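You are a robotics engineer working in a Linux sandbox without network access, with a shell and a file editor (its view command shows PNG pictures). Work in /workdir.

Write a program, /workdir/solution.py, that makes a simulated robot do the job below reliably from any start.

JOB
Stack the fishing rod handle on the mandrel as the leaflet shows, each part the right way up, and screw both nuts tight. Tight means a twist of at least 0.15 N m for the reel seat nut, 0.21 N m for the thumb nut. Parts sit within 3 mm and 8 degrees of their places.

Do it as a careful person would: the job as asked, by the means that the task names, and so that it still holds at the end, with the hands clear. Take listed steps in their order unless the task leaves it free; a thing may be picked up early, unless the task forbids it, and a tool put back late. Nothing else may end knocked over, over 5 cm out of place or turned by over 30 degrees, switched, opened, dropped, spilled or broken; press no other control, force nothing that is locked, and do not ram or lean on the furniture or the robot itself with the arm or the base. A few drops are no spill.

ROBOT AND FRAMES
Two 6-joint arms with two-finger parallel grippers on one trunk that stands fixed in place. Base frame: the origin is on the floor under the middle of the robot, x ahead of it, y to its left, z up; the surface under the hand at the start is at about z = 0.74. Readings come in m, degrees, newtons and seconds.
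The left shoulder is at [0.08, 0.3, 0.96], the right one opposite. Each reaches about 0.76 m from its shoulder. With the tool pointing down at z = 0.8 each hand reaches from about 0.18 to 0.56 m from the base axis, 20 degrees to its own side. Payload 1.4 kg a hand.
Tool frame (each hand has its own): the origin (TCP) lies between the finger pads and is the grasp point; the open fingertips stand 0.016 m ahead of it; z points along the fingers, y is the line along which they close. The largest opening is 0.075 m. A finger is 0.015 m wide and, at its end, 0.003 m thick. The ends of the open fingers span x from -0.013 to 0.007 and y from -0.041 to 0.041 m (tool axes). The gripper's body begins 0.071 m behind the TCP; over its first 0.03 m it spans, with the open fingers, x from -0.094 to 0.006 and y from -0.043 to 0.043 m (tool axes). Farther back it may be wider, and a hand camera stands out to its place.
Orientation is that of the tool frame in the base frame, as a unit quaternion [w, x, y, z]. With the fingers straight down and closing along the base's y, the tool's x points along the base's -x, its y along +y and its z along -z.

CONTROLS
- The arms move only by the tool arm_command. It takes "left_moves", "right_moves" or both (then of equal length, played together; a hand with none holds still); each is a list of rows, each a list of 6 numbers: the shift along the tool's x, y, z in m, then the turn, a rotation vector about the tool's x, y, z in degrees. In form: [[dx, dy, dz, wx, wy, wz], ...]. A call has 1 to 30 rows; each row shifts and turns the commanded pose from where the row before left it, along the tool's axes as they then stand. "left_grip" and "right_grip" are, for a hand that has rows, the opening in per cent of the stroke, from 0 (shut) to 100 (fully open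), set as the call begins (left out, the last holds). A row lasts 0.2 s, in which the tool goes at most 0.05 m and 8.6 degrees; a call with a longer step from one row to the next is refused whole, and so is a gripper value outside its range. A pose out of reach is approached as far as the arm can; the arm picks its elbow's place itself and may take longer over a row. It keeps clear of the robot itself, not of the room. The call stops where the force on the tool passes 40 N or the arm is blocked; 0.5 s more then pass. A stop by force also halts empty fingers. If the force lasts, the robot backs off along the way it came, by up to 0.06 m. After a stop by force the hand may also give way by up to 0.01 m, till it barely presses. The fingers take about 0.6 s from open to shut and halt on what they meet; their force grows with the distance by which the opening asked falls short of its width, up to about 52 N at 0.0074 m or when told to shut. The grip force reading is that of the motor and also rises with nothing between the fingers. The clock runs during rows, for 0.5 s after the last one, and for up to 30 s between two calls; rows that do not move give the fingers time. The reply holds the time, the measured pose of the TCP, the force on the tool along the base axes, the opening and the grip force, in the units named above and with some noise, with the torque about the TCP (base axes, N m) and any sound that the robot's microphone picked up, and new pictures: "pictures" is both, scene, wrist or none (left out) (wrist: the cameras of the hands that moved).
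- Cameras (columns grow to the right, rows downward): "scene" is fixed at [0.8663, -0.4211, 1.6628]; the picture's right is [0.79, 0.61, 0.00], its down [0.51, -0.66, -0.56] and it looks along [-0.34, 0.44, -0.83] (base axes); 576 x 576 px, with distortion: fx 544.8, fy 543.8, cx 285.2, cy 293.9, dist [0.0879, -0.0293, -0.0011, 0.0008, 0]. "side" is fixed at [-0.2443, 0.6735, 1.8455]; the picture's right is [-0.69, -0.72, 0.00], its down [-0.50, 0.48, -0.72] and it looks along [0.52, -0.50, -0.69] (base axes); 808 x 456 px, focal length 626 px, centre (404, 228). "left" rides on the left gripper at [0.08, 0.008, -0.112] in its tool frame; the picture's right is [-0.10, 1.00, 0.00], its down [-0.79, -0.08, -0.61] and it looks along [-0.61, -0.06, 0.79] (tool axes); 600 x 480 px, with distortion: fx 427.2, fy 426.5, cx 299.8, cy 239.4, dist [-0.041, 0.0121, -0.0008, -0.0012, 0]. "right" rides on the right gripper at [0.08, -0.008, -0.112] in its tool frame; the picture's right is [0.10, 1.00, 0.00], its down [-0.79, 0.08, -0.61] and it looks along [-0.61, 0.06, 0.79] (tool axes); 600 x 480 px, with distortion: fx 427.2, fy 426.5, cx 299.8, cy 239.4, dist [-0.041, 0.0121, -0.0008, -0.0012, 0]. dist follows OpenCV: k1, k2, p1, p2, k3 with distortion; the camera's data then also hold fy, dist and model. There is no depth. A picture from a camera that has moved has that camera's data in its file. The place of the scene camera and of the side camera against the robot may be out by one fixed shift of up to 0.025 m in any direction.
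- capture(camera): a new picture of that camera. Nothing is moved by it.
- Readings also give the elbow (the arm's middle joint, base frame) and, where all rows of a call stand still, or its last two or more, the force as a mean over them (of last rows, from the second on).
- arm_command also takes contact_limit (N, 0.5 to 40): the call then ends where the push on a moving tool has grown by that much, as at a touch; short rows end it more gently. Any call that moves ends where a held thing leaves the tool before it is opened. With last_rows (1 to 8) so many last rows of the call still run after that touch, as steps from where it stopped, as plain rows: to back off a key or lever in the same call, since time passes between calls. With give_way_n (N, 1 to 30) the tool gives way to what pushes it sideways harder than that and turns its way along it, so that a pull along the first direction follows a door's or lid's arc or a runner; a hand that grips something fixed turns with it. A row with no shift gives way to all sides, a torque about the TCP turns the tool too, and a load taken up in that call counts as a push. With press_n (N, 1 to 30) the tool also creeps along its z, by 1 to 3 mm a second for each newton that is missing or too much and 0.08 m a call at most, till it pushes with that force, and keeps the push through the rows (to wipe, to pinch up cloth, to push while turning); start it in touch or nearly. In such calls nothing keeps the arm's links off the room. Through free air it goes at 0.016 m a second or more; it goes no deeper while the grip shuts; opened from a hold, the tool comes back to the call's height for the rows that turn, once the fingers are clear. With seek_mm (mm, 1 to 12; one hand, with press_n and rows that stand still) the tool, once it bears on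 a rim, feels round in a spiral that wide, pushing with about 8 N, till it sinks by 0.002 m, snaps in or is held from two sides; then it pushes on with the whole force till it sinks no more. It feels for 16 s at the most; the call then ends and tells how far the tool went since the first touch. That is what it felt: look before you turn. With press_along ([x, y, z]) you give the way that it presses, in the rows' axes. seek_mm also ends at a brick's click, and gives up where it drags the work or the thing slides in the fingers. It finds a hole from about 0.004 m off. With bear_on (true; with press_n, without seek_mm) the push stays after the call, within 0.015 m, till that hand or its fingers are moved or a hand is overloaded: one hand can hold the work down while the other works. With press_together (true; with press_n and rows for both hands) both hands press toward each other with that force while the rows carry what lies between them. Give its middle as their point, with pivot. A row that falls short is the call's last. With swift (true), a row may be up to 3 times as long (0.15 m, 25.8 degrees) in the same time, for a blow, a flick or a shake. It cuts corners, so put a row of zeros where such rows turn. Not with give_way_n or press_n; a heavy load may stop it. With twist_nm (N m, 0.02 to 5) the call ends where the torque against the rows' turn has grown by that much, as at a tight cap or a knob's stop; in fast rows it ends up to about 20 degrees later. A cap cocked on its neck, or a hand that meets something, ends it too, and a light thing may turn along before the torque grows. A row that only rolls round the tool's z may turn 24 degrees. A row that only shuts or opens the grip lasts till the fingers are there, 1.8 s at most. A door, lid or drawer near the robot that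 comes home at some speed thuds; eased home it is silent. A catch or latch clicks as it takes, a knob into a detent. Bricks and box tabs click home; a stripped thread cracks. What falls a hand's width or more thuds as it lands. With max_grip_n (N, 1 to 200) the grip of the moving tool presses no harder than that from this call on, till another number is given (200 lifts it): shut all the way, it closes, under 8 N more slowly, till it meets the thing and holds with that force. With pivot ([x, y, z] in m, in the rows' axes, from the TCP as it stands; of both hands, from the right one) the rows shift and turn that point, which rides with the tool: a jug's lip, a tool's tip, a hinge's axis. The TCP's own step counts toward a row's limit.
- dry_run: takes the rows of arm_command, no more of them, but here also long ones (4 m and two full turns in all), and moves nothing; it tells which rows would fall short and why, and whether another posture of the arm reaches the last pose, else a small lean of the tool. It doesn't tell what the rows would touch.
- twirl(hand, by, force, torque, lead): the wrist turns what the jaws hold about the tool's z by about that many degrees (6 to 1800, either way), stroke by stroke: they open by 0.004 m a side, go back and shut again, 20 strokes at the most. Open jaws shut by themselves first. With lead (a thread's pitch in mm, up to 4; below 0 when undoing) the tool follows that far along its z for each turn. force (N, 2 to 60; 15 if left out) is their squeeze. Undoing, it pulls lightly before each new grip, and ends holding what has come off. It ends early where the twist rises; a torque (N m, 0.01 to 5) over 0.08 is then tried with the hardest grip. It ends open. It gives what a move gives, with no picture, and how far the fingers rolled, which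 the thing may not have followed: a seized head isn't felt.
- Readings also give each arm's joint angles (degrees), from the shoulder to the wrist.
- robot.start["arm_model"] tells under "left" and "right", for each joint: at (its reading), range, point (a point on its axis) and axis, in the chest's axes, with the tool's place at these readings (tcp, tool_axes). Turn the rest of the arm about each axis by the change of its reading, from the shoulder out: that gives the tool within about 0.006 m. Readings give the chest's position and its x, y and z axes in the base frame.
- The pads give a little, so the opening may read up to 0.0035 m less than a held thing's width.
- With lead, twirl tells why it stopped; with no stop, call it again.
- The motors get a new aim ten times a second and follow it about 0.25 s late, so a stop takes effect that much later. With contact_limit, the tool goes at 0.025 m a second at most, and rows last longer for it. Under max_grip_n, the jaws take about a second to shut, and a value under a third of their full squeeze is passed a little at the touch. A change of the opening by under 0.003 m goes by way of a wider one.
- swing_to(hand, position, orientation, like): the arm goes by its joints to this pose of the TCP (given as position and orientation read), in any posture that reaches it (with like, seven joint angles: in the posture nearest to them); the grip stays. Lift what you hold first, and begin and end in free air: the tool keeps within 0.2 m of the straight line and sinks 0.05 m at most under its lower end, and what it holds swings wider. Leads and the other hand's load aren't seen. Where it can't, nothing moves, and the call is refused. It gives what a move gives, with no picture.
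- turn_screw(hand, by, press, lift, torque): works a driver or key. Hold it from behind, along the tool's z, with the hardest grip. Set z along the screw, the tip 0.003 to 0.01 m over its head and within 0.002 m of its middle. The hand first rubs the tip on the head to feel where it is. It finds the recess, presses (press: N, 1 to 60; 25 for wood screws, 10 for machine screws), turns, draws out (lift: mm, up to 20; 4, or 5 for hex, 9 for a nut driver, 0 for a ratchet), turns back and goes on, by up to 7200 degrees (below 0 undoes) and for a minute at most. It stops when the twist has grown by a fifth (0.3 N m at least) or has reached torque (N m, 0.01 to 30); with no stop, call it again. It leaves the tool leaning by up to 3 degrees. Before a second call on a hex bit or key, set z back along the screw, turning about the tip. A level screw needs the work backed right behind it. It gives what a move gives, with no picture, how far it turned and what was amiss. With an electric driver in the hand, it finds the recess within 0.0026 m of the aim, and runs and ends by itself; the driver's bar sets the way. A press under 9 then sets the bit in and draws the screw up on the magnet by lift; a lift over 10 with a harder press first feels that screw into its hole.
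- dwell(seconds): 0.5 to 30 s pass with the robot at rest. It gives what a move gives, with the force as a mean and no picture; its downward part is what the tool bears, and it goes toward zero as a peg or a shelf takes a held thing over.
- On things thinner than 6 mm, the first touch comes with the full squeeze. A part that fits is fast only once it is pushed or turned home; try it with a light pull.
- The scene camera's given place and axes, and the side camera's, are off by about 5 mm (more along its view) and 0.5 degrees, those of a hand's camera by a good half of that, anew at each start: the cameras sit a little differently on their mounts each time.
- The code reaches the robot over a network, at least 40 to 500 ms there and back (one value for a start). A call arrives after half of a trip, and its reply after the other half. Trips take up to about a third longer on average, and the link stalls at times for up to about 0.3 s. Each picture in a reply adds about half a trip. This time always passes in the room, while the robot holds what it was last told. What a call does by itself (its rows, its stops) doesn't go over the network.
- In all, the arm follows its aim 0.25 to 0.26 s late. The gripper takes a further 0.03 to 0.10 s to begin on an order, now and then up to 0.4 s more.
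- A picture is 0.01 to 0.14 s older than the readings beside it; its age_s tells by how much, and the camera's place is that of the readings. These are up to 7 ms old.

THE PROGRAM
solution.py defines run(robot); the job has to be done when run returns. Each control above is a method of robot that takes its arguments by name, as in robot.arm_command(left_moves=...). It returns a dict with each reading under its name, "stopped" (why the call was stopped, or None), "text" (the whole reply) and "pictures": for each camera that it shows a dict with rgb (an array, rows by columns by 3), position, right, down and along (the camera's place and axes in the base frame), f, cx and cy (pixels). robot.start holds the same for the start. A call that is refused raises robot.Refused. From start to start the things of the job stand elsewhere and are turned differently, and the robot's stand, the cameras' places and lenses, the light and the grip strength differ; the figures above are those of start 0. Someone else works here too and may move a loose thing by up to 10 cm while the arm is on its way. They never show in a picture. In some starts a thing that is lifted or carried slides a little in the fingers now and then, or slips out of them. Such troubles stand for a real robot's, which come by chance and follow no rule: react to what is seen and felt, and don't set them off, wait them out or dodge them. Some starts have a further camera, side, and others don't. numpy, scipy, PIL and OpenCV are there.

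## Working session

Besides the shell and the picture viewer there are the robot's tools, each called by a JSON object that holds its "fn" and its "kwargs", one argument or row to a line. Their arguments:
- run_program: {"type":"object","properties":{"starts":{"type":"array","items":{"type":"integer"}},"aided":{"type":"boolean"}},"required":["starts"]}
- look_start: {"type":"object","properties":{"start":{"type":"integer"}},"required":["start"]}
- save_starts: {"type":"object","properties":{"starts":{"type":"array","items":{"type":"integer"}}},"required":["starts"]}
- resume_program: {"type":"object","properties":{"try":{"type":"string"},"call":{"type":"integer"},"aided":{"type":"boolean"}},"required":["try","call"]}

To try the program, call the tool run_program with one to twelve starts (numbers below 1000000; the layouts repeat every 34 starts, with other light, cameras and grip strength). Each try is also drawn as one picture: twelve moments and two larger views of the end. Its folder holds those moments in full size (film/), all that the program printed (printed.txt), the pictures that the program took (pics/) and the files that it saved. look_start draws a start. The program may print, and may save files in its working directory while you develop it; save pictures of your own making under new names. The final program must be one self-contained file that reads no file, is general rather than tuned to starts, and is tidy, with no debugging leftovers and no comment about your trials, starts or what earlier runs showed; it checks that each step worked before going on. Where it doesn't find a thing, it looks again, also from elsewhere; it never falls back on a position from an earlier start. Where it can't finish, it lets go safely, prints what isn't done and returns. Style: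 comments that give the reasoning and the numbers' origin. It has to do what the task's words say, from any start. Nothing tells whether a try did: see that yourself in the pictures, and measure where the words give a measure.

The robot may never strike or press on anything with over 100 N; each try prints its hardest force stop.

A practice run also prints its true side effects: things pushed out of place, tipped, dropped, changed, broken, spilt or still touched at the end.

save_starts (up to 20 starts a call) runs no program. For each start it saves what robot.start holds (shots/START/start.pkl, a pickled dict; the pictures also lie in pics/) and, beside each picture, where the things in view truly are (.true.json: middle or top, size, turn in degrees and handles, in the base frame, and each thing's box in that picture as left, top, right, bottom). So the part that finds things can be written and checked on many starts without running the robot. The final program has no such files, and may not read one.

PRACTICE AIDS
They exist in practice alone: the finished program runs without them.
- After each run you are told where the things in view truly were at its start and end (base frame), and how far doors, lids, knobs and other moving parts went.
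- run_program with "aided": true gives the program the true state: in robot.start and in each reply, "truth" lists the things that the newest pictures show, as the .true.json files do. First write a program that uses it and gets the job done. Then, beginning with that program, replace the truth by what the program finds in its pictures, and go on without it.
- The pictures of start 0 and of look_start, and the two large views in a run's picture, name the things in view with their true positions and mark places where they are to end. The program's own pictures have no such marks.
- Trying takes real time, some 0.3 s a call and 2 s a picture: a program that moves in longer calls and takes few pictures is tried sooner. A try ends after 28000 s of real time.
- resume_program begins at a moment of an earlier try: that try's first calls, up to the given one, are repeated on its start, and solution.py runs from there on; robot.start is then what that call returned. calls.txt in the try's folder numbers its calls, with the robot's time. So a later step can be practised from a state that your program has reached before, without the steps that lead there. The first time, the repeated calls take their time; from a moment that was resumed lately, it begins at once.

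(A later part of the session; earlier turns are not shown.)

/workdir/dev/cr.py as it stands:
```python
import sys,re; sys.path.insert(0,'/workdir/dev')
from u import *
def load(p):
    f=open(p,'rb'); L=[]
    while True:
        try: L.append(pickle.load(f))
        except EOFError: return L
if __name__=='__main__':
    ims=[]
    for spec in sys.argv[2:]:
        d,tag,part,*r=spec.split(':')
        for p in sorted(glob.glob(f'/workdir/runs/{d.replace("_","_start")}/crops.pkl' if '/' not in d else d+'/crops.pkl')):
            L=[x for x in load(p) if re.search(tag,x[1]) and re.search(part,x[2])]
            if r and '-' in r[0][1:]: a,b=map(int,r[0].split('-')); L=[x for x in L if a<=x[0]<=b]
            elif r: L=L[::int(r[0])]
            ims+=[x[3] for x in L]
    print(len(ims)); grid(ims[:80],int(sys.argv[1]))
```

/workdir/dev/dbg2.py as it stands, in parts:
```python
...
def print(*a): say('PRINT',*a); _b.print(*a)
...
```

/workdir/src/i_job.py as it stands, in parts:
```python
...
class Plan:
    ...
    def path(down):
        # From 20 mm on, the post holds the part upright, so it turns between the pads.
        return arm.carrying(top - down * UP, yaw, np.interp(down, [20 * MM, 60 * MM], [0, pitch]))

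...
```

```bash
cd /workdir; cat src/e_arm.py src/d_kin.py src/h_bench.py
```

```text
class Arm(Linkage):
    """Moves one arm through poses given in the true base frame."""

    WIDEST = 75 * MM

    def __init__(self, robot, side):
        super().__init__(robot.start, side)
        self.robot = robot
        self.sign = 1 if side == "left" else -1
        self.aim = self.reading.pose  # the commanded pose, which the robot doesn't report
        self.other = None
        self.mount = np.zeros(6)
        self.load = None  # the part in the fingers
        self.grip = None  # and its pose in the tool frame
        self.origin = None  # and where it was picked up

    def rows_to(self, goal, step, turn_step):
        """Rows along the straight line from the present aim to a goal as read."""
        rows = []
        for frame in between(self.aim, goal, step, turn_step):
            change = inverse(self.aim) @ frame
            # The robot rounds each row; rounding here too keeps the aim from drifting.
            row = np.r_[change[:3, 3].round(4), np.degrees(turn_of(change)).round(1)]
            self.aim = self.aim @ pose(row[:3], np.radians(row[3:]))
            rows.append(row.tolist())
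        return rows

    def move(self, *goals, step=45 * MM, turn_step=8.0, rest=0, gap=None, **options):
        """Goes through the goals and rests for some rows; returns why it stopped short, or None."""
        rows = [row for goal in goals for row in self.rows_to(self.as_read(goal), step, turn_step)]
        rows += [[0.0] * 6] * rest
        if gap is not None:
            options[f"{self.side}_grip"] = float(np.clip(100 * gap / self.WIDEST, 0, 100))
        for first in range(0, len(rows), 30):
            options[f"{self.side}_moves"] = rows[first:first + 30]
            reply = self.robot.arm_command(**options)
            self.read(reply)
            self.other.read(reply)
            if reply["stopped"] or "out of reach" in reply["text"]:
                self.correct(1.0)
                return reply["stopped"] or "out of reach"
        return None

    def correct(self, share=0.7):
        """Counts a share of the present miss into the aim, so that the next move makes up for it."""
        shift, turn = difference(self.reading.pose, self.aim)
        self.aim = moved(self.aim, share * shift, share * turn)

    def settle(self, goal, tolerance):
        """Works against sag and friction till the tool is at the goal; returns the miss that is left."""
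        for attempt in range(4):
            if attempt:
                self.correct()
            self.move(goal, step=12 * MM, turn_step=4.0)
            miss = np.linalg.norm(difference(goal, self.true_pose())[0])
            if miss < tolerance:
                break
        return miss

    def close(self, squeeze):
        self.move(rest=1, gap=0.0, max_grip_n=float(squeeze))

    def open(self, gap):
        self.move(rest=1, gap=gap)
        self.load = None

    def holds(self, part):
        """Whether the gap fits the part; the pads give by up to 3.5 mm."""
        return 2 * part.shape.corners[:, 0].min() - 3.5 * MM < self.reading.gap < 2 * part.shape.radius + 3 * MM

    def check_load(self):
        if self.load and not self.holds(self.load):
            self.load = None
            raise Trouble("it left the fingers")

    def held(self):
        return self.true_pose() @ self.grip

    def carrying(self, foot, yaw, pitch=0.0):
        """The tool's pose that holds the load upright at foot; pitch raises the fingers about it."""
        return leaning(foot, yaw, -pitch) @ inverse(self.grip)

    def mirrored(self, x, y, z, yaw, tilt):
        """A pose given for the left arm, on this arm's side."""
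        return tool_pose([x, y * self.sign, z], yaw * self.sign, tilt)

    def reaches(self, *frames):
        """Whether each pose is in reach, 2 degrees or more inside all joint limits."""
        for frame in frames:
            joints, met = self.solve(inverse(self.base) @ frame)
            room = (joints - self.errors[:6] - self.limits.T) * [[1], [-1]]
            # The elbow is straight at 14 degrees; near that the arm falls far behind its aim.
            if not met or room.min() < np.radians(2) or joints[2] < np.radians(35):
                return False
            # The camera stands out towards the robot, and has to miss its plinth and the shoulder.
            camera = apply(frame, hand_model(0).pieces[-1])
            if (camera[:, ::2] < PLINTH).all(1).any() or np.hypot(*(camera - self.points[0]).T[:2]).min() < 70 * MM:
                return False
        return True

    def cloud(self):
        """Points on the hand, and round the wrist and forearm, which are about 80 mm thick."""
        elbow, wrist, hand = self.chain(self.reading.joints)[1][2:5]
        line = np.r_[np.linspace(elbow, wrist, 10), np.linspace(wrist, hand, 3)]
        around = (line[:, None] + 40 * MM * np.r_[np.eye(3), -np.eye(3)]).reshape(-1, 3)
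        return np.r_[apply(self.true_pose(), hand_model(round(self.reading.gap / MM)).cloud()), around]


# -------------------------------------------------------------------- arms

@dataclass(eq=False)
class Reading:
    pose: np.ndarray
    joints: np.ndarray
    gap: float
    force: np.ndarray
    torque: np.ndarray


class Linkage:
    """An arm's joints, and the errors between what is read and what is true."""

    JOINTS = [0, 1, 3, 4, 5, 6]  # the third of the seven readings is a dummy
    STIFFNESS = np.array([300, 400, 250, 14, 14, 14])  # N m per radian, from load against lag

    def __init__(self, start, side):
        model = start["arm_model"][side]
        chest = pose(start["chest position"])
        chest[:3, :3] = np.array(start["chest axes"]).T
        self.side = side
        self.rest = np.radians(model["at"])[self.JOINTS]
        self.limits = np.radians(model["range"])[self.JOINTS]
        self.points = apply(chest, np.array(model["point"])[self.JOINTS])
        self.axes = unit(np.array(model["axis"])[self.JOINTS] @ chest[:3, :3].T)
        self.rest_pose = chest @ pose(model["tcp"], turn_of(np.array(model["tool_axes"]).T))
        self.set_errors(np.zeros(15))
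        self.read(start)

    def set_errors(self, errors):
        """Six joint zeros, the camera mount's shift and turn, the TCP's shift at the start."""
        self.errors, self.known = errors, {}
        self.base = pose(self.rest_pose[:3, 3] + errors[12:] - self.chain(self.rest + errors[:6])[0][:3, 3])

    def read(self, reply):
        def value(name):
            return np.array(reply[f"{self.side}_{name}"], float)
        turn = Rotation.from_quat(np.roll(value("orientation"), -1)).as_rotvec()
        self.reading = Reading(pose(value("position"), turn), np.radians(value("joint angles"))[self.JOINTS],
                               float(value("finger_gap")), value("contact_force"), value("torque"))

    def chain(self, joints):
        """The tool's pose and each joint's point and axis."""
        frame, points, axes = np.eye(4), [], []
        for point, axis, angle in zip(self.points, self.axes, joints - self.rest):
            points.append(apply(frame, point))
            axes.append(frame[:3, :3] @ axis)
            link = pose(turn=axis * angle)
            link[:3, 3] = point - link[:3, :3] @ point
            frame = frame @ link
        return frame @ self.rest_pose, np.array(points), np.array(axes)

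    def solve(self, goal):
        """Joint angles for a pose, and whether they meet it."""
        joints = self.rest.copy()
        for _ in range(40):
            frame, points, axes = self.chain(joints)
            shift, turn = difference(goal, frame)
            miss = np.r_[shift, 0.2 * turn]  # a radian weighs as 0.2 m, the hand's length
            if np.linalg.norm(miss) < 0.05 * MM:
                return joints, True
            slope = np.r_[np.cross(axes, frame[:3, 3] - points).T, 0.2 * axes.T]
            step = np.linalg.solve(slope.T @ slope + 1e-4 * np.eye(6), slope.T @ miss)
            joints = np.clip(joints + step * min(1, 0.4 / abs(step).max()), *self.limits.T)
        return joints, False

    def true_pose(self, reading=None):
        reading = reading or self.reading
        if reading not in self.known:
            change = self.chain(reading.joints + self.errors[:6])[0] @ inverse(self.chain(reading.joints)[0])
            self.known[reading] = self.base @ change @ reading.pose
        return self.known[reading]

    def as_read(self, goal):
        """The reading at which the tool truly stands at the goal."""
        goal = inverse(self.base) @ goal
        joints = self.solve(goal)[0]
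        return self.chain(joints - self.errors[:6])[0] @ inverse(self.chain(joints)[0]) @ goal

    def pushing(self, frame, force, torque=(0, 0, 0)):
        """The aim with which the tool, held at frame, exerts just this force and torque."""
        at, points, axes = self.chain(self.solve(frame)[0])
        slope = np.r_[np.cross(axes, at[:3, 3] - points).T, axes.T]
        give = slope @ (slope.T @ np.r_[force, torque] / self.STIFFNESS)
        return moved(frame, give[:3], give[3:])

    def bearing(self, position):
        away = np.asarray(position) - self.points[0]
        return np.degrees(np.arctan2(away[1], away[0]))


# ---------------------------------------------------------------- the bench

def cheapest(options, penalty):
    """Of (cost, option) pairs, the total and the option with the least cost plus penalty."""
    best = np.inf, None
    for cost, option in sorted(options, key=lambda pair: pair[0]):
        if cost >= best[0]:
            break
        best = min(best, (cost + penalty(option), option), key=lambda pair: pair[0])
    if best[1] is None:
        raise Trouble("out of reach")
    return best


def drawn_back(frame, back, up=0.0):
    """The tool's pose moved level against the way its fingers point, and up."""
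    return moved(frame, back * unit(np.cross(UP, frame[:3, 1])) + up * UP)


def hover_pose(foot, yaw, tilt=36):
    """From here the camera looks down on a part from 0.2 m, and the fingers don't hide it."""
    return tool_pose(foot - 35 * MM * heading(yaw) + 80 * MM * UP, yaw, tilt)


class Obstacles:
    """Clouds of points that a hand has to keep clear of."""

    def __init__(self, clouds):
        self.points = np.vstack(clouds)
        self.firsts = np.cumsum([0] + [len(cloud) for cloud in clouds[:-1]])

    def crowding(self, frame, gap, margin, carrier=None):
        """0 with the margin kept to all things, 1 for each at half of it, 8 for each that is touched."""
        hand = hand_model(round(gap / MM))
        points = apply(inverse(frame), self.points)
        distance = hand.distance(points)
        if carrier and carrier.load:
            distance = np.minimum(distance, carrier.load.shape.distance(apply(inverse(carrier.grip), points)))
        # With the fingers raised, the camera hangs about as low as their tips.
        over_tray = apply(frame, hand.pieces[-1])[:, 2].min() - TRAY_Z
        rooms = np.r_[np.minimum.reduceat(distance, self.firsts), over_tray]
        return (np.maximum(2 - 2 * rooms / margin, 0) ** 3).sum()


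# Poses as x, y, z, yaw, tilt for the left arm. From the lookouts the two cameras cover the
# bench, and each joint turns far enough for its error to show.
LOOKOUTS = [(0.40, 0.32, 0.94, 0, 25), (0.36, 0.30, 0.90, -10, 45), (0.30, 0.30, 0.90, 15, 0),
            (0.33, 0.19, 0.95, 25, 25), (0.30, 0.20, 0.92, -45, 5), (0.36, 0.20, 0.96, -40, 28),
            (0.40, 0.24, 0.95, -85, 20)]
PARKED = (0.32, 0.34, 0.95, 0, 30)
UNWOUND = (0.36, 0.22, 0.92, -15, 25)
CALM = 3  # still rows after a fast move: the arm trails by 0.26 s, and a picture is up to 0.14 s old


class Bench:
    """Knows what stands where, finds it again, and gets the hands round it."""

    def __init__(self, robot):
        self.robot = robot
        self.left, self.right = self.arms = Arm(robot, "left"), Arm(robot, "right")
        self.left.other, self.right.other = self.right, self.left
        self.places = {}  # the foot of each thing that isn't in a hand
        self.axes = dict.fromkeys(PARTS, UP)  # from foot to top; it differs for a part that has fallen over
        self.last_seen = {}
        self.blocks = []  # clouds of the mandrel's base and the strips

    def on_axis(self, z):
        return np.r_[self.places[MANDREL][:2], z]

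    def nearer_arm(self, spot):
        return self.left if spot[1] > 0 else self.right

    def forget(self, part):
        self.last_seen[part] = self.places.pop(part)
        return self.last_seen[part]

    def things(self, but):
        return [(ROD if part is MANDREL else part.shape, foot) for part, foot in self.places.items() if part not in but]

    def obstacles(self, but=(), hand=None):
        clouds = self.blocks + [shape.cloud() + foot for shape, foot in self.things(but)]
        return Obstacles(clouds + ([hand.cloud()] if hand else []))

    def look(self, arm, *at):
        """A new view, in which all known things but those looked at count as screens."""
        picture = self.robot.capture(camera=arm.side)["pictures"][arm.side]
        return View(arm, picture, arm.other, self.things(at))

    def route(self, arm, goal, gap):
        """Stops on a way through free air: straight if that is clear, else drawn back or over things."""
        obstacles = self.obstacles(hand=arm.other)

        def ways_out(frame):
            # At 0.90 m a hand passes over all loose parts, at 1.07 m over the mandrel.
            rises = sorted({max(z - frame[2, 3], 0) for z in (0, 0.90, 1.07)})
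            return [drawn_back(frame, back, up) for back in (0, 80 * MM) for up in rises]

        exits, entries = ways_out(arm.true_pose()), ways_out(goal)
        # A wrist that is turned far one way has to pass a middle pose to get far the other way.
        stops, last = exits + entries + [arm.mirrored(*UNWOUND)], len(exits)

        @lru_cache(maxsize=None)
        def leg(start, end):
            return between(stops[start], stops[end], 15 * MM, 6)

        @lru_cache(maxsize=None)
        def leg_penalty(start, end):
            frames = leg(start, end)
            return (100 * sum(not arm.reaches(frame) for frame in frames[:-1 if end == last else None][::-5])
                    + sum(obstacles.crowding(frame, gap, 30 * MM, arm) for frame in frames))

        routes = [list(dict.fromkeys([0, first, middle, second, last]))
                  for first, second in product(range(last), range(last, len(stops) - 1)) for middle in (first, -1)]
        cost, best = cheapest([(0.2 * sum(map(len, map(leg, route, route[1:]))), route) for route in routes],
                              lambda route: sum(map(leg_penalty, route, route[1:])))
        say("travel", arm.side, best, round(cost, 1), np.array(list(map(leg_penalty, best, best[1:]))))  #DEV
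        return [stops[stop] for stop in best[1:]]

    def travel(self, arm, goal, gap=None):
        stopped = arm.move(*self.route(arm, goal, max(arm.reading.gap, gap or 0)), step=35 * MM, rest=CALM, gap=gap)
        for hand in self.arms:
            hand.check_load()
        if stopped:
            raise Trouble(stopped)
        arm.correct()

    def visit(self, arm, lookout):
        """Takes an empty hand to a lookout if that is in reach and clear; tells whether it got there."""
        if not arm.reaches(lookout) or self.obstacles().crowding(lookout, arm.WIDEST, 25 * MM):
            return False
        try:
            self.make_room(arm, lookout[:3, 3])
            self.travel(arm, lookout, arm.WIDEST)
        except Trouble:
            return False
        return True

    def park(self, arm):
        self.go_and_wait(arm, arm.mirrored(*PARKED))

    def make_room(self, arm, spot):
        """Parks the other hand if it waits within a hand's length of where this one is to work."""
        if np.linalg.norm((arm.other.true_pose()[:3, 3] - spot)[:2]) < 0.24:
            self.park(arm.other)

    def go_and_wait(self, arm, goal):
        """Takes an empty hand to a pose, unless it is about there."""
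        shift, turn = difference(goal, arm.true_pose())
        if np.linalg.norm(shift) > 15 * MM or np.linalg.norm(turn) > np.radians(5):
            self.travel(arm, goal, arm.WIDEST)

    def survey(self):
        """Finds the kit, and calibrates both arms on it."""
        views = []
        for arm in self.arms:
            own = [self.look(arm)]
            for lookout in LOOKOUTS:
                arm.move(arm.mirrored(*lookout), rest=CALM)
                own.append(self.look(arm))
            arm.move(arm.mirrored(*PARKED))
            arm.mount = find_mount(own)
            arm.set_errors(np.r_[np.zeros(6), arm.mount, np.zeros(3)])
            views += own
        kit = PARTS + [MANDREL]
        found = [detect(view, kit) for view in views]
        # At first the views disagree by centimetres, too much to tell the two cork rings apart.
        calibrate(self.arms, [seen for own in found for seen in assign(own, kit) if seen.part.shape is not CORK])
        sightings = assign(sum(found, []), kit)
        self.places = calibrate(self.arms, sightings)[0]
        say("missing", [p.name for p in kit if p not in self.places])  #DEV
        if MANDREL not in self.places:
            raise Lost("no mandrel was seen from any lookout")
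        self.add_block(views, BASE, self.on_axis(BASE_Z))
        for arm in self.arms:
            sightings += self.circle_mandrel(arm)
        self.places = calibrate(self.arms, sightings)[0]
        keep(self, "survey", sightings)  #DEV
        for part in PARTS:
            if part not in self.places:
                views.append(self.search(part))
            if self.places[part][2] > STRIP_Z - 3 * MM:
                self.add_block(views, STRIP, self.places[part])

    def add_block(self, views, block, place):
        self.blocks.append(apply(pose(place, np.radians(block_yaw(views, block, place)) * UP), block.cloud()))

    def circle_mandrel(self, arm):
        """Sightings of the upright rod's foot and tip, from the postures that the work needs."""
        sightings = []
        for turn, z in ((35, 0.87), (35, 1.04), (0, 1.04), (-35, 1.04), (-35, 0.87)):
            yaw = arm.bearing(self.on_axis(z)) - turn * arm.sign
            if not any(self.visit(arm, tool_pose(self.on_axis(z) - 70 * MM * heading(yaw), yaw, tilt)) for tilt in (52, 62)):
                continue
            view = self.look(arm, MANDREL)
            if z > TIP_Z:
                seen, above = find_tip(view, self.on_axis(TIP_Z), 12 * MM), TIP_Z - FLANGE_Z
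            else:
                flange = locate(view, MANDREL.shape, pose(self.places[MANDREL]), 10 * MM, 10 * MM)
                seen, above = fit([view], ROD, flange.frame, [2 * MM] * 3 + [0.01] * 3), 0.0
            show(view, "mandrel", (TIP.shape if above else MANDREL.shape, seen))  #DEV
            if seen.score > 0.5:
                sightings.append(Sighting(view, MANDREL, seen, above, plumb=True))
        self.park(arm)
        return sightings

    def search(self, part):
        """Looks for a part: from three sides where it or its neighbour was, then all over the bench."""
        seen_at = {**self.last_seen, **self.places}
        hint = seen_at[min(seen_at, key=lambda other: (other is MANDREL, abs(other.stacked - part.stacked)))]
        spots = [np.array([x, y, TRAY_Z]) for x in (0.36, 0.55) for y in (-0.36, -0.18, 0.0, 0.18, 0.36)]
        spots.sort(key=lambda spot: np.linalg.norm(spot - hint))
        examined, best, bar = [], (0.0, None), 0.64
        for spot, turn in [(hint, 0), (hint, 40), (hint, -40)] + [(spot, turn) for turn in (0, 40, -40) for spot in spots]:
            arm = self.nearer_arm(spot)
            yaw = arm.bearing(spot) - turn * arm.sign
            # From here the spot shows in the half of the picture that the fingers leave free.
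            if not self.visit(arm, tool_pose(np.r_[spot[:2], 0.88] - 90 * MM * heading(yaw), yaw, 18)):
                continue
            view = self.look(arm)
            suspects = [middle for middle in self.suspects(view, part)
                        if sum(np.linalg.norm(middle - other) < 20 * MM for other in examined) < 2]
            for middle in suspects[:3]:
                if best[0] < bar:
                    best = max(best, self.inspect(part, view, middle), key=lambda pair: pair[0])
                    examined.append(middle)
            if best[0] >= bar:
                self.note(part, best[1])
                return view
            # A middling match is believed only when more and more of the bench shows no better one.
            bar = max(bar - 0.01, 0.55)
        raise Lost(f"no {part.name} is in sight")

    def suspects(self, view, part):
        """The middles of unknown things in the view that may be the part, the likelier first."""
        found = []
        around = lattice((heading(0), 6 * MM, 3 * MM), (heading(90), 6 * MM, 3 * MM))
        for spot in rims(view):
            if self.is_new(view, spot) and np.percentile(part.faults(view.colours(spot + around)), 20) < 1.5:
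                seen = any_way_up(view, part, spot)[0]
                found.append((likeness(part, [view], [seen]), apply(seen.frame, part.shape.middle)))
        middles = []
        for score, middle in sorted(found, key=lambda pair: -pair[0]):
            if score > 0.55 and self.is_new(view, middle) and all(np.linalg.norm(middle - at) > 25 * MM for at in middles):
                middles.append(middle)
                say("search", part.name, round(score, 2), middle * 1e3)  #DEV
        return middles

    def is_new(self, view, point):
        """Whether the line of sight through a point passes by all things that are known."""
        return all(np.linalg.norm(along_ray(view, point, middle[2]) - middle) > 17 * MM
                   for middle in (foot + part.shape.middle for part, foot in self.places.items()))

    def inspect(self, part, view, middle):
        """Looks at a suspect from two more sides; returns its likeness to the part, and its frame."""
        views, arm = [view], self.nearer_arm(middle)
        for side, tilts in ((1, (36, 20)), (-1, (15, 36))):
            if any(self.visit(arm, hover_pose(np.r_[middle[:2], 0.78], arm.bearing(middle) + side * turn, tilt))
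                   for turn, tilt in product((35, 15, 60), tilts)):
                views.append(self.look(arm))
        score, frame = examine(views, part, middle)
        for own in views: show(own, f"exam {score:.2f}", (part.shape, locate(own, part.shape, frame, 2 * MM, 2 * MM)))  #DEV
        say("inspect", len(views), round(score, 2), apply(frame, part.shape.middle) * 1e3, frame[:3, 2] * 10, round(part.shape.lowest(frame) * 1e3, 1), true_now(part.name))  #DEV
        # The burl rings differ in colour alone.
        twins = [other for other in PARTS if other.shape is part.shape]
        by_colour = min(twins, key=lambda other: sum(colour_fault(own, other, frame) for own in views))
        return score * (by_colour.name == part.name and self.is_new(view, apply(frame, part.shape.middle))), frame

    def note(self, part, frame):
        """Takes a frame as the part's place and axis."""
        shape, foot = part.shape, frame[:3, 3]
        # Of a plain ring, the top is the end that is up, or else the one away from the arm.
        if shape.reversible and frame[:3, 2] @ (2 * UP + heading(self.nearer_arm(foot).bearing(foot))) < 0:
            frame = frame @ leaning(shape.height * UP, 0, 180)
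        # The heights of what it can rest on are known better than the cameras tell its own.
        gaps = np.array([TABLE_Z, TRAY_Z, BASE_Z, part.level]) - shape.lowest(frame)
        self.places[part] = frame[:3, 3] + np.clip(min(gaps, key=abs), -4 * MM, 4 * MM) * UP
        self.axes[part] = UP if frame[2, 2] > 0.99 else frame[:3, 2]
```

```bash
cd /workdir; cat dev/x_cone2.py; cat dev/x_rec.py; cat dev/build.sh; cat dev/ed.py; ls runs | tail -12; cat dev/cone.py
```

```text
def run(robot):
    robot,bench=quick(robot); part=named('check'); rng=np.random.RandomState(int(robot.start['left_position'][0]*1e4+robot.start['right_position'][2]*1e4)+SEED)
    plan=plan_pick(bench,part,[]); arm=plan.arm; yaw0=plan.yaw; foot=bench.places[part]
    bench.travel(arm,plan.hover(foot),part.opening); home=None
    for n in range(N):
        tag,tilt,past,low,sq,rises,wig=VAR[n%len(VAR)]
        f,tl=true_foot(bench,arm,part)
        if f is None or tl>10: say('R lost',f,tl); break
        if home is None: home=f.copy()
        yaw=plan.yaw=yaw0+rng.uniform(-16,16); plan.tilt=tilt; plan.low=low; h=heading(yaw); foot=np.r_[f[:2],TRAY_Z]
        try:
            arm.move(plan.hover(foot),rest=CALM,gap=part.opening); arm.correct()
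            first=sight(bench,plan,part,foot,10*MM); foot=along_ray(first.view,first.frame()[:3,3],foot[2])
            arm.settle(plan.grasp(foot,18*MM),4*MM); foot=triangulate([first,sight(bench,plan,part,foot,5*MM)],foot[2])
        except Trouble: bench.places[part]=foot; home=None; continue
        py=true_now(part.name)[0][1]; at=foot+h*(past-1)*MM
        arm.settle(plan.grasp(at,4*MM),1.5*MM); arm.settle(plan.grasp(at),1.5*MM)
        def corner():
            c=apply(arm.true_pose(),[.0055,0,.016])-foot; return np.array([c@h,c[2]])*1e3
        c0=corner(); Y=arm.true_pose()[:3,1]; ty=np.degrees(np.arctan2(-Y[0],Y[1]))
        for q in sq:
            if q>10: arm.move(rest=1,gap=q*MM,max_grip_n=200.)
            else: arm.close(q)
        c1=corner(); g=[arm.reading.gap*1e3]; arm.correct(1.0); T=arm.true_pose(); back=np.r_[(home-f)[:2],0]
        if g[0]>12:
            arm.move(*[moved(T,r*MM*UP) for r in rises],step=15*MM); g.append(arm.reading.gap*1e3)
            if g[-1]>12: arm.move(*[moved(T,30*MM*UP+np.cross(h,UP)*d+abs(d)*UP) for d in(.02,0,-.02,0)],moved(T,12*MM*UP+back),rest=2); g.append(arm.reading.gap*1e3)
            if g[-1]>12: arm.move(moved(T,back+MM*UP),step=6*MM); arm.open(part.opening)
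        arm.correct(1.0); arm.move(moved(T,40*MM*UP),step=15*MM)
        if arm.reading.gap<.03: arm.open(part.opening)
        say('R',tag,*c0.round(1),round((c1-c0)[1],1),*np.round(g,1))
FAST=(4,8,14,22,45); SLOW=(.5,1,1.5,2,3,4,5,7,10,14,22,45)
SEED=1; N=28; VAR=[('E',52,1,0.5,(18.2,3),FAST,0),('F',52,1,0.5,(17.0,),FAST,0),('G',52,1,0.5,(1.5,),FAST,0),('H',57,1,0.5,(19.5,1,3),FAST,0)]

def lay(bench,part,rng,z=.80,tilt=-5,spot=None,span=100):
    tried=[]
    for _ in range(3):
        try:
            if part not in bench.places: bench.search(part)
            tried.append(plan_pick(bench,part,tried)); arm=tried[-1].arm; pick(bench,part,tried[-1])
            for _ in range(300):
                s=np.array([rng.uniform(.33,.52),arm.sign*rng.uniform(-.05,.42),z]) if spot is None else np.r_[spot,z]
                T=tool_pose(s,arm.bearing(s)+rng.uniform(-span,span),tilt)
                if arm.reaches(T,moved(T,.07*UP)) and bench.obstacles().crowding(T,part.opening,20*MM,arm)==0 and (spot is not None or min(np.linalg.norm((s-q)[:2]) for q in list(bench.places.values())+LAID)>.065): break
            bench.make_room(arm,s); bench.travel(arm,moved(T,.07*UP)); arm.move(T,step=15*MM); arm.open(part.opening); arm.move(moved(T,.1*UP)); LAID.append(s); bench.last_seen[part]=s*[1,1,0]+TRAY_Z*UP
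            return arm
        except Trouble as t: say('R',t)
LAID=[]
def run(robot):
    robot,bench=quick(robot); rng=np.random.RandomState(SEED+int(abs(robot.start['left_position'][0])*1e4+robot.start['right_position'][2]*1e4))
    try:
        for k,part in enumerate(PARTS):
            if k in LAY: say('==',part.name); LAID.clear(); lay(bench,part,rng,tilt=40 if k in(9,13,15) else -5)
            fit_part(bench,part)
            if part.thread and k<15: screw_tight(bench,part)
    except Trouble as t: print(t)
SEED=1; LAY=(0,2,4,7,8,10,12,13,14)
cd /workdir
if [ "$1" = final ]; then cat src/[a-z]_*.py | grep -v '#DEV$' > solution.py; else cat src/[a-z]_*.py dev/dbg2.py $1 > solution.py; fi
import re
def sub(path,a,b):
    s=open(path).read(); assert s.count(a)==1,(path,s.count(a),a); open(path,'w').write(s.replace(a,b))
def block(path,a,z,b):
    s=open(path).read(); i=s.index(a); j=s.index(z,i) if z else len(s); open(path,'w').write(s[:i]+b+s[j:])
029_start14
029_start18
029_start23
030_start13
030_start18
030_start23
031_start18
031_start23
031_start25
032_start18
032_start23
032_start25
import sys; sys.path.insert(0,'/workdir/dev')
from rp import *
np.set_printoptions(precision=1,suppress=True,linewidth=200)
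for d in sorted(sum([glob.glob('/workdir/runs/'+a) for a in sys.argv[2:]],[])):
    nm=d.split("/")[-1].replace("start","")
    try: r=Run(nm); ev=r.events
    except IndexError: continue
    for i,(k,n,part,l) in enumerate(ev):
        if k=='foot' and re.search(sys.argv[1],part):
            m=[m for m in range(n,min(n+12,len(r.L))) if 'max_grip_n' in r.L[m][1]]
            if not m or ev[i+1][1]<m[0]: continue
            m=m[0]; s='left' if 'left_moves' in r.L[m][1] else 'right'; a=r.b.arms[s=='right']
            foot=[q[3] for q in r.K if q[0]=='foot' and q[1]==n][0]; o=[]
            for j in(m-1,m):
                a.read(r.L[j][2]); T=a.true_pose(); c=apply(T,[.0055,0,.016])-foot; h=unit(np.cross(T[:3,1],UP)); o.append(np.array([c@h,c@T[:3,1],c[2]])*1e3)
            roll=np.degrees(np.arcsin(T[2,1]))
            nx=[e for e in ev[i+1:] if e[0] in('PRINT','measure')][0]
            if nx[0]=='measure':
                F=[q[3][0] for q in r.K if q[0]=='held' and q[1]==nx[1]][0]; a.read(r.L[nx[1]-2][2]); T=a.true_pose(); c=apply(T,[.0055,0,.016])-F[:3,3]; h=unit(np.cross(T[:3,1],F[:3,2])); res='in hand fw %.1f up %.1f pitch %.0f'%(c@h*1e3,c@F[:3,2]*1e3,np.degrees(np.arcsin(h[2])))
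            else: res='!! '+nx[3].split(':')[1]
            print(nm,m,part[:4],s[0],o[0],o[1]-o[0],'Fz',r.L[m-1][2][s+'_contact_force'][2],' '.join('%.1f/%.0f'%(r.L[j][2][s+'_finger_gap']*1e3,r.L[j][2][s+'_finger_force']) for j in(m,m+1)),res)
```

```bash
cd /workdir; cat dev/rp.py | head -60; cat > /tmp/a.py <<'E'
import sys; sys.path.insert(0,'/workdir/dev')
import pickle,glob,os
for d in sorted(glob.glob('/workdir/runs/032*')):
    print(d, os.listdir(d))
E
python3 /tmp/a.py; cat dev/dbg2.py
```

```text
"""views of a logged run"""
import sys,re; sys.path.insert(0,'/workdir/dev')
from u import *
from cr import load
for _f in sorted(glob.glob('/workdir/src/[a-z]_*.py')): exec(compile(open(_f).read(),_f,'exec'))
def say(*a): pass
def show(*a,**k): pass
def keep(*a): pass
exec(open('/workdir/dev/core.py').read().split('def load6')[0].split('\n',3)[3])
class Run:
    def __init__(s,name):
        s.d='/workdir/runs/'+name.replace('_','_start'); s.L=load(s.d+'/log.pkl'); s.K=load(s.d+'/keep.pkl'); s.start=s.L[0][2]
        s.b=Bench(s); E,P,_=[k[3] for k in s.K if k[0]=='survey'][0]
        for a,e in zip(s.b.arms,E): a.set_errors(e)
        s.b.places={MANDREL:dict(P)['mandrel']}; s.P=P
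        s.events=[]; n=0; part=''
        for l in open(s.d+'/out.txt'):
            if l.startswith('  #'): n=int(l.split()[0][1:])
            elif l.startswith('=='): part=l[3:].strip()
            else: s.events.append((l.split()[0],n,part,l.strip()))
    def view(s,n,screens=()):
        m=n
        while 'left_position' not in s.L[m][2]: m-=1
        for a in s.b.arms: a.read(s.L[m][2])
        c,p=list(s.L[n][2]['pictures'].items())[0]; p=dict(p); p['rgb']=cv2.imdecode(p['rgb'],1); a=s.b.arms[c=='right']
        return View(a,p,a.other,screens)
/workdir/runs/032_start18 ['film', 'calls.txt', 'solution.py', 'keep.pkl', 'crops.pkl', 'printed.txt', 'out.txt', 'pics', 'log.pkl', 'film.png']
/workdir/runs/032_start23 ['film', 'calls.txt', 'solution.py', 'keep.pkl', 'crops.pkl', 'printed.txt', 'out.txt', 'pics', 'log.pkl', 'film.png']
/workdir/runs/032_start25 ['film', 'calls.txt', 'solution.py', 'keep.pkl', 'crops.pkl', 'printed.txt', 'out.txt', 'pics', 'log.pkl', 'film.png']


import pickle as _pickle, time as _time, builtins as _b, os as _os
np.set_printoptions(precision=1,suppress=True,linewidth=200)
_f=open('out.txt','w'); _S=[None]; _k=open('keep.pkl','wb'); _c=open('crops.pkl','wb'); _part=['']
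def say(*a):
    if a[0]=='==': _part[0]=a[1]
    _b.print(*a,file=_f,flush=True)
def print(*a): say('PRINT',*a); _b.print(*a)
def keep(bench,tag,data):
    if tag=='survey': data=([a.errors for a in bench.arms],[(p.name,f) for p,f in bench.places.items()],[(s.part.name,s.view.arm.side,s.above,s.frame()[:3,3]-bench.places[s.part],sight_axes(s.view,bench.places[s.part]+s.above*UP)) for s in data])
    _pickle.dump((tag,_S[0].n,_part[0],data),_k); _k.flush()
def true_now(name): return [(t['centre'],t['yaw'],t['tilt']) for t in _S[0].truth if t['name']==name]
def show(view,text,*items,size=160):
    U=[view.pixels(seen_outline(view,sh,f.frame,1.5*MM)[0]) for sh,f in items]
    sh,f=items[0]; h=min(sh.height,.03); q=apply(inverse(view.camera()),apply(f.frame,[0,0,h/2-.004*(len(items)-1)])); c=view.pixels(q); half=view.focal[0]*.026/max(q[2],.05)
    k=size/2/half; A=np.array([[-k,0,size/2+k*c[0]],[0,-k,size/2+k*c[1]]])
    im=np.clip(cv2.warpAffine(view.rgb,A,(size,size),flags=cv2.INTER_CUBIC)*1.25,0,255).astype(np.uint8)
    for u,col in zip(U,[(255,0,255),(0,255,255)]):
        for p in u@A[:,:2].T+A[:,2]:
            if abs(p).max()<5000: cv2.circle(im,(int(p[0]*16),int(p[1]*16)),6,col,-1,cv2.LINE_AA,4)
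    cv2.putText(im,f'{_S[0].n} {text} '+' '.join(f'{f.score*100:.0f}' for _,f in items),(2,11),0,0.38,(0,0,0),2,cv2.LINE_AA)
    cv2.putText(im,f'{_S[0].n} {text} '+' '.join(f'{f.score*100:.0f}' for _,f in items),(2,11),0,0.38,(255,255,0),1,cv2.LINE_AA)
    _pickle.dump((_S[0].n,text,_part[0],im),_c); _c.flush()
class _Spy:
    def __init__(s,r): s.r=r; s.start=r.start; s.Refused=r.Refused; s.n=0; s.t0=_time.time(); s.f=open('log.pkl','wb'); s.truth=[]; s.note('start',{},r.start)
    def note(s,name,kw,rep):
        if rep.get('pictures'): s.truth=rep.get('truth',[])
        if _os.environ.get('NOLOG'): return
        q=dict(rep); q['pictures']={c:{**p,'rgb':cv2.imencode('.png',np.asarray(p['rgb']))[1]} for c,p in rep.get('pictures',{}).items()}
        _pickle.dump((name,kw,q),s.f); s.f.flush()
    def __getattr__(s,name):
        def call(**kw):
            rep=getattr(s.r,name)(**kw); s.n+=1; s.note(name,kw,rep)
            o=f'  #{s.n} {name[:3]} t{rep.get("time_s",0):.0f}/{_time.time()-s.t0:.0f}'
            for k in('left','right'):
                if k+'_moves' in kw and k+'_position' in rep: o+=f" {k[0].upper()}{len(kw[k+'_moves'])} {np.array(rep[k+'_position'])*1e3} F{np.array(rep[k+'_contact_force'])} Tz{rep[k+'_torque'][2]} g{rep[k+'_finger_gap']*1e3:.1f}/{rep[k+'_finger_force']:.0f}"
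            extra=[l for l in rep['text'].split('\n') if not l.startswith(('time_s','left_','right_','chest','left joints','right joints','pictures','truth','taken','stops so far'))]
            say(o,*rep.get('pictures',{}),*extra)
            return rep
        return call
def spy(r): _S[0]=_Spy(r); return _S[0]
```

```bash
cd /workdir; grep -B7 '^R F' runs/032_start*/out.txt | cut -d- -f2- | cut -c1-150 | head -70; grep -h -i "left the\|leaves\|held thing" runs/0[23]*/out.txt | grep '#' | cut -c1-260 | head -8
```

```text
  #23 arm t24/35 R1 [ 437.5 -203.3  754.8] F[-0.8  0.1  1.2] Tz-0.01 g34.7/0
  #24 arm t25/37 R1 [ 437.9 -203.7  755.1] F[0.1 0.8 0.4] Tz-0.01 g17.5/5
  #25 arm t27/40 R6 [ 435.8 -204.5  798.5] F[ 0.1  1.5 -1.7] Tz-0.02 g17.5/5
  #26 arm t29/42 R7 [ 433.2 -204.7  768.1] F[0.5 0.8 1. ] Tz0.01 g17.5/5
  #27 arm t30/45 R2 [ 432.8 -203.9  756.6] F[-1.2 -0.4  1. ] Tz0.04 g17.5/5
  #28 arm t31/46 R1 [ 432.8 -203.9  756.8] F[-0.3 -0.8 -0.2] Tz-0.02 g34.7/0
  #29 arm t32/47 R3 [ 436.9 -203.5  793.7] F[-0.2 -0.7 -0.4] Tz0.04 g34.7/0
runs/032_start18/out.txt:R F 1.3 0.8 0.4 17.5 17.5 17.5
-
  #76 arm t76/112 R1 [ 419.  -208.8  753.9] F[-0.1  0.5  0.2] Tz-0.03 g34.9/0
  #77 arm t77/113 R1 [ 419.4 -208.8  753.6] F[-0.1 -0.9  0.1] Tz0.04 g17.4/2
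  #78 arm t79/115 R6 [ 417.8 -210.4  797.2] F[-0.2 -0.6 -1.7] Tz0.02 g16.9/0
  #79 arm t81/117 R7 [ 436.7 -207.8  762.7] F[-1.   0.2  1. ] Tz0.03 g16.9/0
  #80 arm t82/118 R2 [ 435.5 -206.5  753.7] F[ 0.6 -0.2  1.4] Tz0.02 g16.9/0
  #81 arm t83/118 R1 [ 436.7 -206.2  754.5] F[-0.6 -0.4  0.7] Tz0.0 g34.9/0
  #82 arm t84/119 R3 [ 418.6 -207.7  792.2] F[ 1.2  0.3 -1.2] Tz0.01 g34.9/0
0.3 17.4 16.9 16.9
-
  #135 arm t141/202 R1 [ 436.  -203.   756.2] F[-1.   1.   0.5] Tz-0.01 g34.9/0
  #136 arm t142/203 R1 [ 437.9 -201.9  757.2] F[0.9 0.5 0.2] Tz-0.02 g17.4/2
  #137 arm t144/206 R6 [ 437.2 -203.6  799.2] F[ 0.  -1.3 -1. ] Tz-0.01 g17.4/2
  #138 arm t146/207 R7 [ 432.7 -203.8  767.7] F[-0.4  0.1  0.6] Tz-0.05 g17.4/2
  #139 arm t147/209 R2 [ 434.6 -204.   757.1] F[-1.1  0.   1.2] Tz0.01 g17.4/2
  #140 arm t148/210 R1 [ 433.7 -203.5  756.7] F[0.  0.  0.7] Tz-0.01 g35.4/0
  #141 arm t149/211 R3 [ 437.7 -203.8  796. ] F[ 0.4  0.1 -0.9] Tz0.01 g35.4/0
runs/032_start18/out.txt:R F 0.1 0.7 1.0 17.4 17.4 17.4
-
  #186 arm t192/262 R1 [ 419.4 -203.7  755.1] F[-1.   1.1  0.2] Tz-0.01 g34.9/0
  #187 arm t193/263 R1 [ 420.9 -203.7  756. ] F[-0.4  0.5  0.7] Tz0.0 g17.3/1
  #188 arm t195/266 R6 [ 418.5 -204.   798.4] F[-0.3 -0.4 -1.4] Tz0.0 g17.3/1
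  #189 arm t197/268 R7 [ 434.8 -207.3  769.5] F[-0.3 -0.5  0.8] Tz-0.02 g17.3/2
  #190 arm t198/270 R2 [ 434.6 -205.   756. ] F[-1.  -0.1  0.8] Tz0.02 g17.3/1
  #191 arm t199/271 R1 [ 435.6 -204.9  756.6] F[-1.2  0.4  0.4] Tz0.03 g35.2/0
  #192 arm t200/272 R3 [ 421.1 -203.1  795.2] F[ 1.3 -0.8 -1.7] Tz0.01 g35.2/0
runs/032_start18/out.txt:R F 0.9 1.5 1.0 17.3 17.3 17.3
-
  #237 arm t242/316 R1 [ 431.9 -204.4  755.9] F[-0.7  0.5  0.4] Tz-0.03 g34.9/0
  #238 arm t243/318 R1 [ 433.5 -203.6  756.6] F[-1.2 -0.3  0.6] Tz0.01 g17.4/2
  #239 arm t244/319 R6 [ 432.7 -204.4  761.7] F[0.8 0.4 1. ] Tz0.0 g16.9/0 stopped in row 3 (right hand): the held thing left the tool; the commanded 
  #240 arm t246/320 R8 [ 434.5 -204.6  768.9] F[-0.3 -0.8  0.5] Tz-0.04 g16.9/0
  #241 arm t247/321 R2 [ 436.4 -204.   759. ] F[-0.5  0.7  0.7] Tz0.01 g16.9/0
  #242 arm t248/322 R1 [ 436.2 -204.2  758.9] F[0.8 0.3 0.6] Tz-0.03 g34.9/0
  #243 arm t249/323 R3 [ 431.6 -202.   794.1] F[ 0.5 -0.5  0.3] Tz0.04 g34.9/0
runs/032_start18/out.txt:R F 1.5 0.9 0.7 17.4 16.9 16.9
-
  #289 arm t294/371 R1 [ 427.1 -205.5  754.5] F[-0.3 -0.1  0.4] Tz0.02 g34.9/0
  #290 arm t294/372 R1 [ 428.2 -205.6  754.8] F[-0.4  0.9  1.3] Tz-0.02 g17.4/2
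  #291 arm t296/373 R6 [ 428.2 -205.2  797.1] F[ 0.9  0.4 -0.5] Tz0.02 g17.4/2
  #292 arm t298/374 R7 [ 435.1 -205.7  766.2] F[-0.9  0.2  0.5] Tz0.0 g17.4/2
  #293 arm t299/375 R2 [ 435.1 -205.3  755.6] F[0.3 0.1 0.7] Tz-0.02 g17.4/2
  #294 arm t300/376 R1 [ 435.3 -204.6  755.1] F[-0.3  0.1 -0.3] Tz0.02 g35.4/0
  #295 arm t301/377 R3 [ 430.  -206.4  794.1] F[ 0.7  0.3 -1.9] Tz0.02 g35.4/0
runs/032_start18/out.txt:R F 1.1 1.4 0.5 17.4 17.4 17.4
-
  #344 arm t349/432 R1 [ 436.4 -203.   756.1] F[-0.4  0.2  1.8] Tz0.04 g35.4/0
  #345 arm t350/433 R1 [ 437.4 -203.1  756.6] F[0.3 1.5 0.9] Tz0.0 g14.5/0
  #346 arm t352/434 R6 [ 435.9 -204.4  800. ] F[ 1.3  0.4 -1.2] Tz0.0 g16.6/0
  #347 arm t354/436 R7 [ 432.  -203.9  768.4] F[-0.6  0.2  0.3] Tz0.0 g16.6/0
  #348 arm t355/436 R2 [ 432.6 -204.5  757.6] F[-0.5 -0.1  1.9] Tz0.0 g16.6/0
  #349 arm t356/437 R1 [ 432.6 -204.4  757.8] F[ 0.3  0.  -0.1] Tz0.01 g34.7/0
  #350 arm t357/438 R3 [ 436.6 -202.   795.6] F[-0.4  0.1 -0.7] Tz0.03 g34.7/0
runs/032_start18/out.txt:R F 1.7 0.9 0.6 14.5 16.6 16.6
-
  #19 arm t19/23 R1 [ 463.2 -269.7  782. ] F[ 0.  -0.9  0.6] Tz0.03 g35.0/0
  #20 arm t20/25 R1 [ 463.3 -269.8  782.3] F[ 0.2 -0.6 -0.6] Tz0.02 g17.4/2
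  #21 arm t22/28 R6 [ 462.  -270.4  824.8] F[-0.5  0.3 -1.3] Tz-0.01 g17.4/3
  #22 arm t24/31 R8 [ 490.6 -217.2  794. ] F[-0.8  0.9  0.4] Tz-0.01 g17.4/3
  #23 arm t25/33 R2 [ 489.5 -217.5  782.9] F[ 0.5 -0.6  0. ] Tz0.0 g17.4/3
  #24 arm t26/34 R1 [ 489.7 -217.7  782.5] F[-1.1  1.1  0.2] Tz-0.01 g35.5/0
  #25 arm t28/35 R5 [ 463.5 -269.6  822.8] F[0.5 0.1 0.1] Tz0.01 g35.5/0
  #295 arm t431/788 L4 [455.4  84.3 961. ] F[-0.7  0.6  1. ] Tz0.05 g75.0/0 stopped in row 1 (right hand): the held thing left the tool; the commanded pose is now the measured one
  #578 arm t755/2016 L12 [424.  100.1 980.4] F[ 0.4  0.4 -0.5] Tz0.05 g0.0/37 stopped in row 8 (left hand): the held thing left the tool; the commanded pose is now the measured one
  #364 arm t515/958 R14 [ 552.9 -181.9  797.8] F[-2.4 -0.4 -0.1] Tz0.03 g0.0/44 stopped in row 1 (right hand): the held thing left the tool; the commanded pose is now the measured one
  #552 arm t889/2152 L1 [608.2 287.2 755.1] F[ 1.   0.7 -1.6] Tz-0.02 g12.2/0 stopped in row 1 (left hand): the held thing left the tool; the commanded pose is now the measured one
  #594 arm t949/2229 R4 [ 440.9 -218.   792. ] F[ 0.  -0.1 -2. ] Tz0.03 g0.0/16 stopped in row 4 (right hand): the held thing left the tool; the commanded pose is now the measured one
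  #604 arm t966/2254 R1 [ 445.8 -224.5  756.5] F[ 0.9 -1.2  0.4] Tz0.0 g0.0/0 stopped in row 1 (right hand): the held thing left the tool; the commanded pose is now the measured one
  #620 arm t988/2282 R4 [ 436.1 -223.   759.1] F[-0.3 -0.3  0.8] Tz-0.01 g0.0/41 stopped in row 1 (right hand): the held thing left the tool; the commanded pose is now the measured one
  #301 arm t482/825 R3 [ 330.8 -271.3  811.9] F[-0.2  0.7 -0.7] Tz0.02 g6.3/0 stopped in row 3 (right hand): the held thing left the tool; the commanded pose is now the measured one
```

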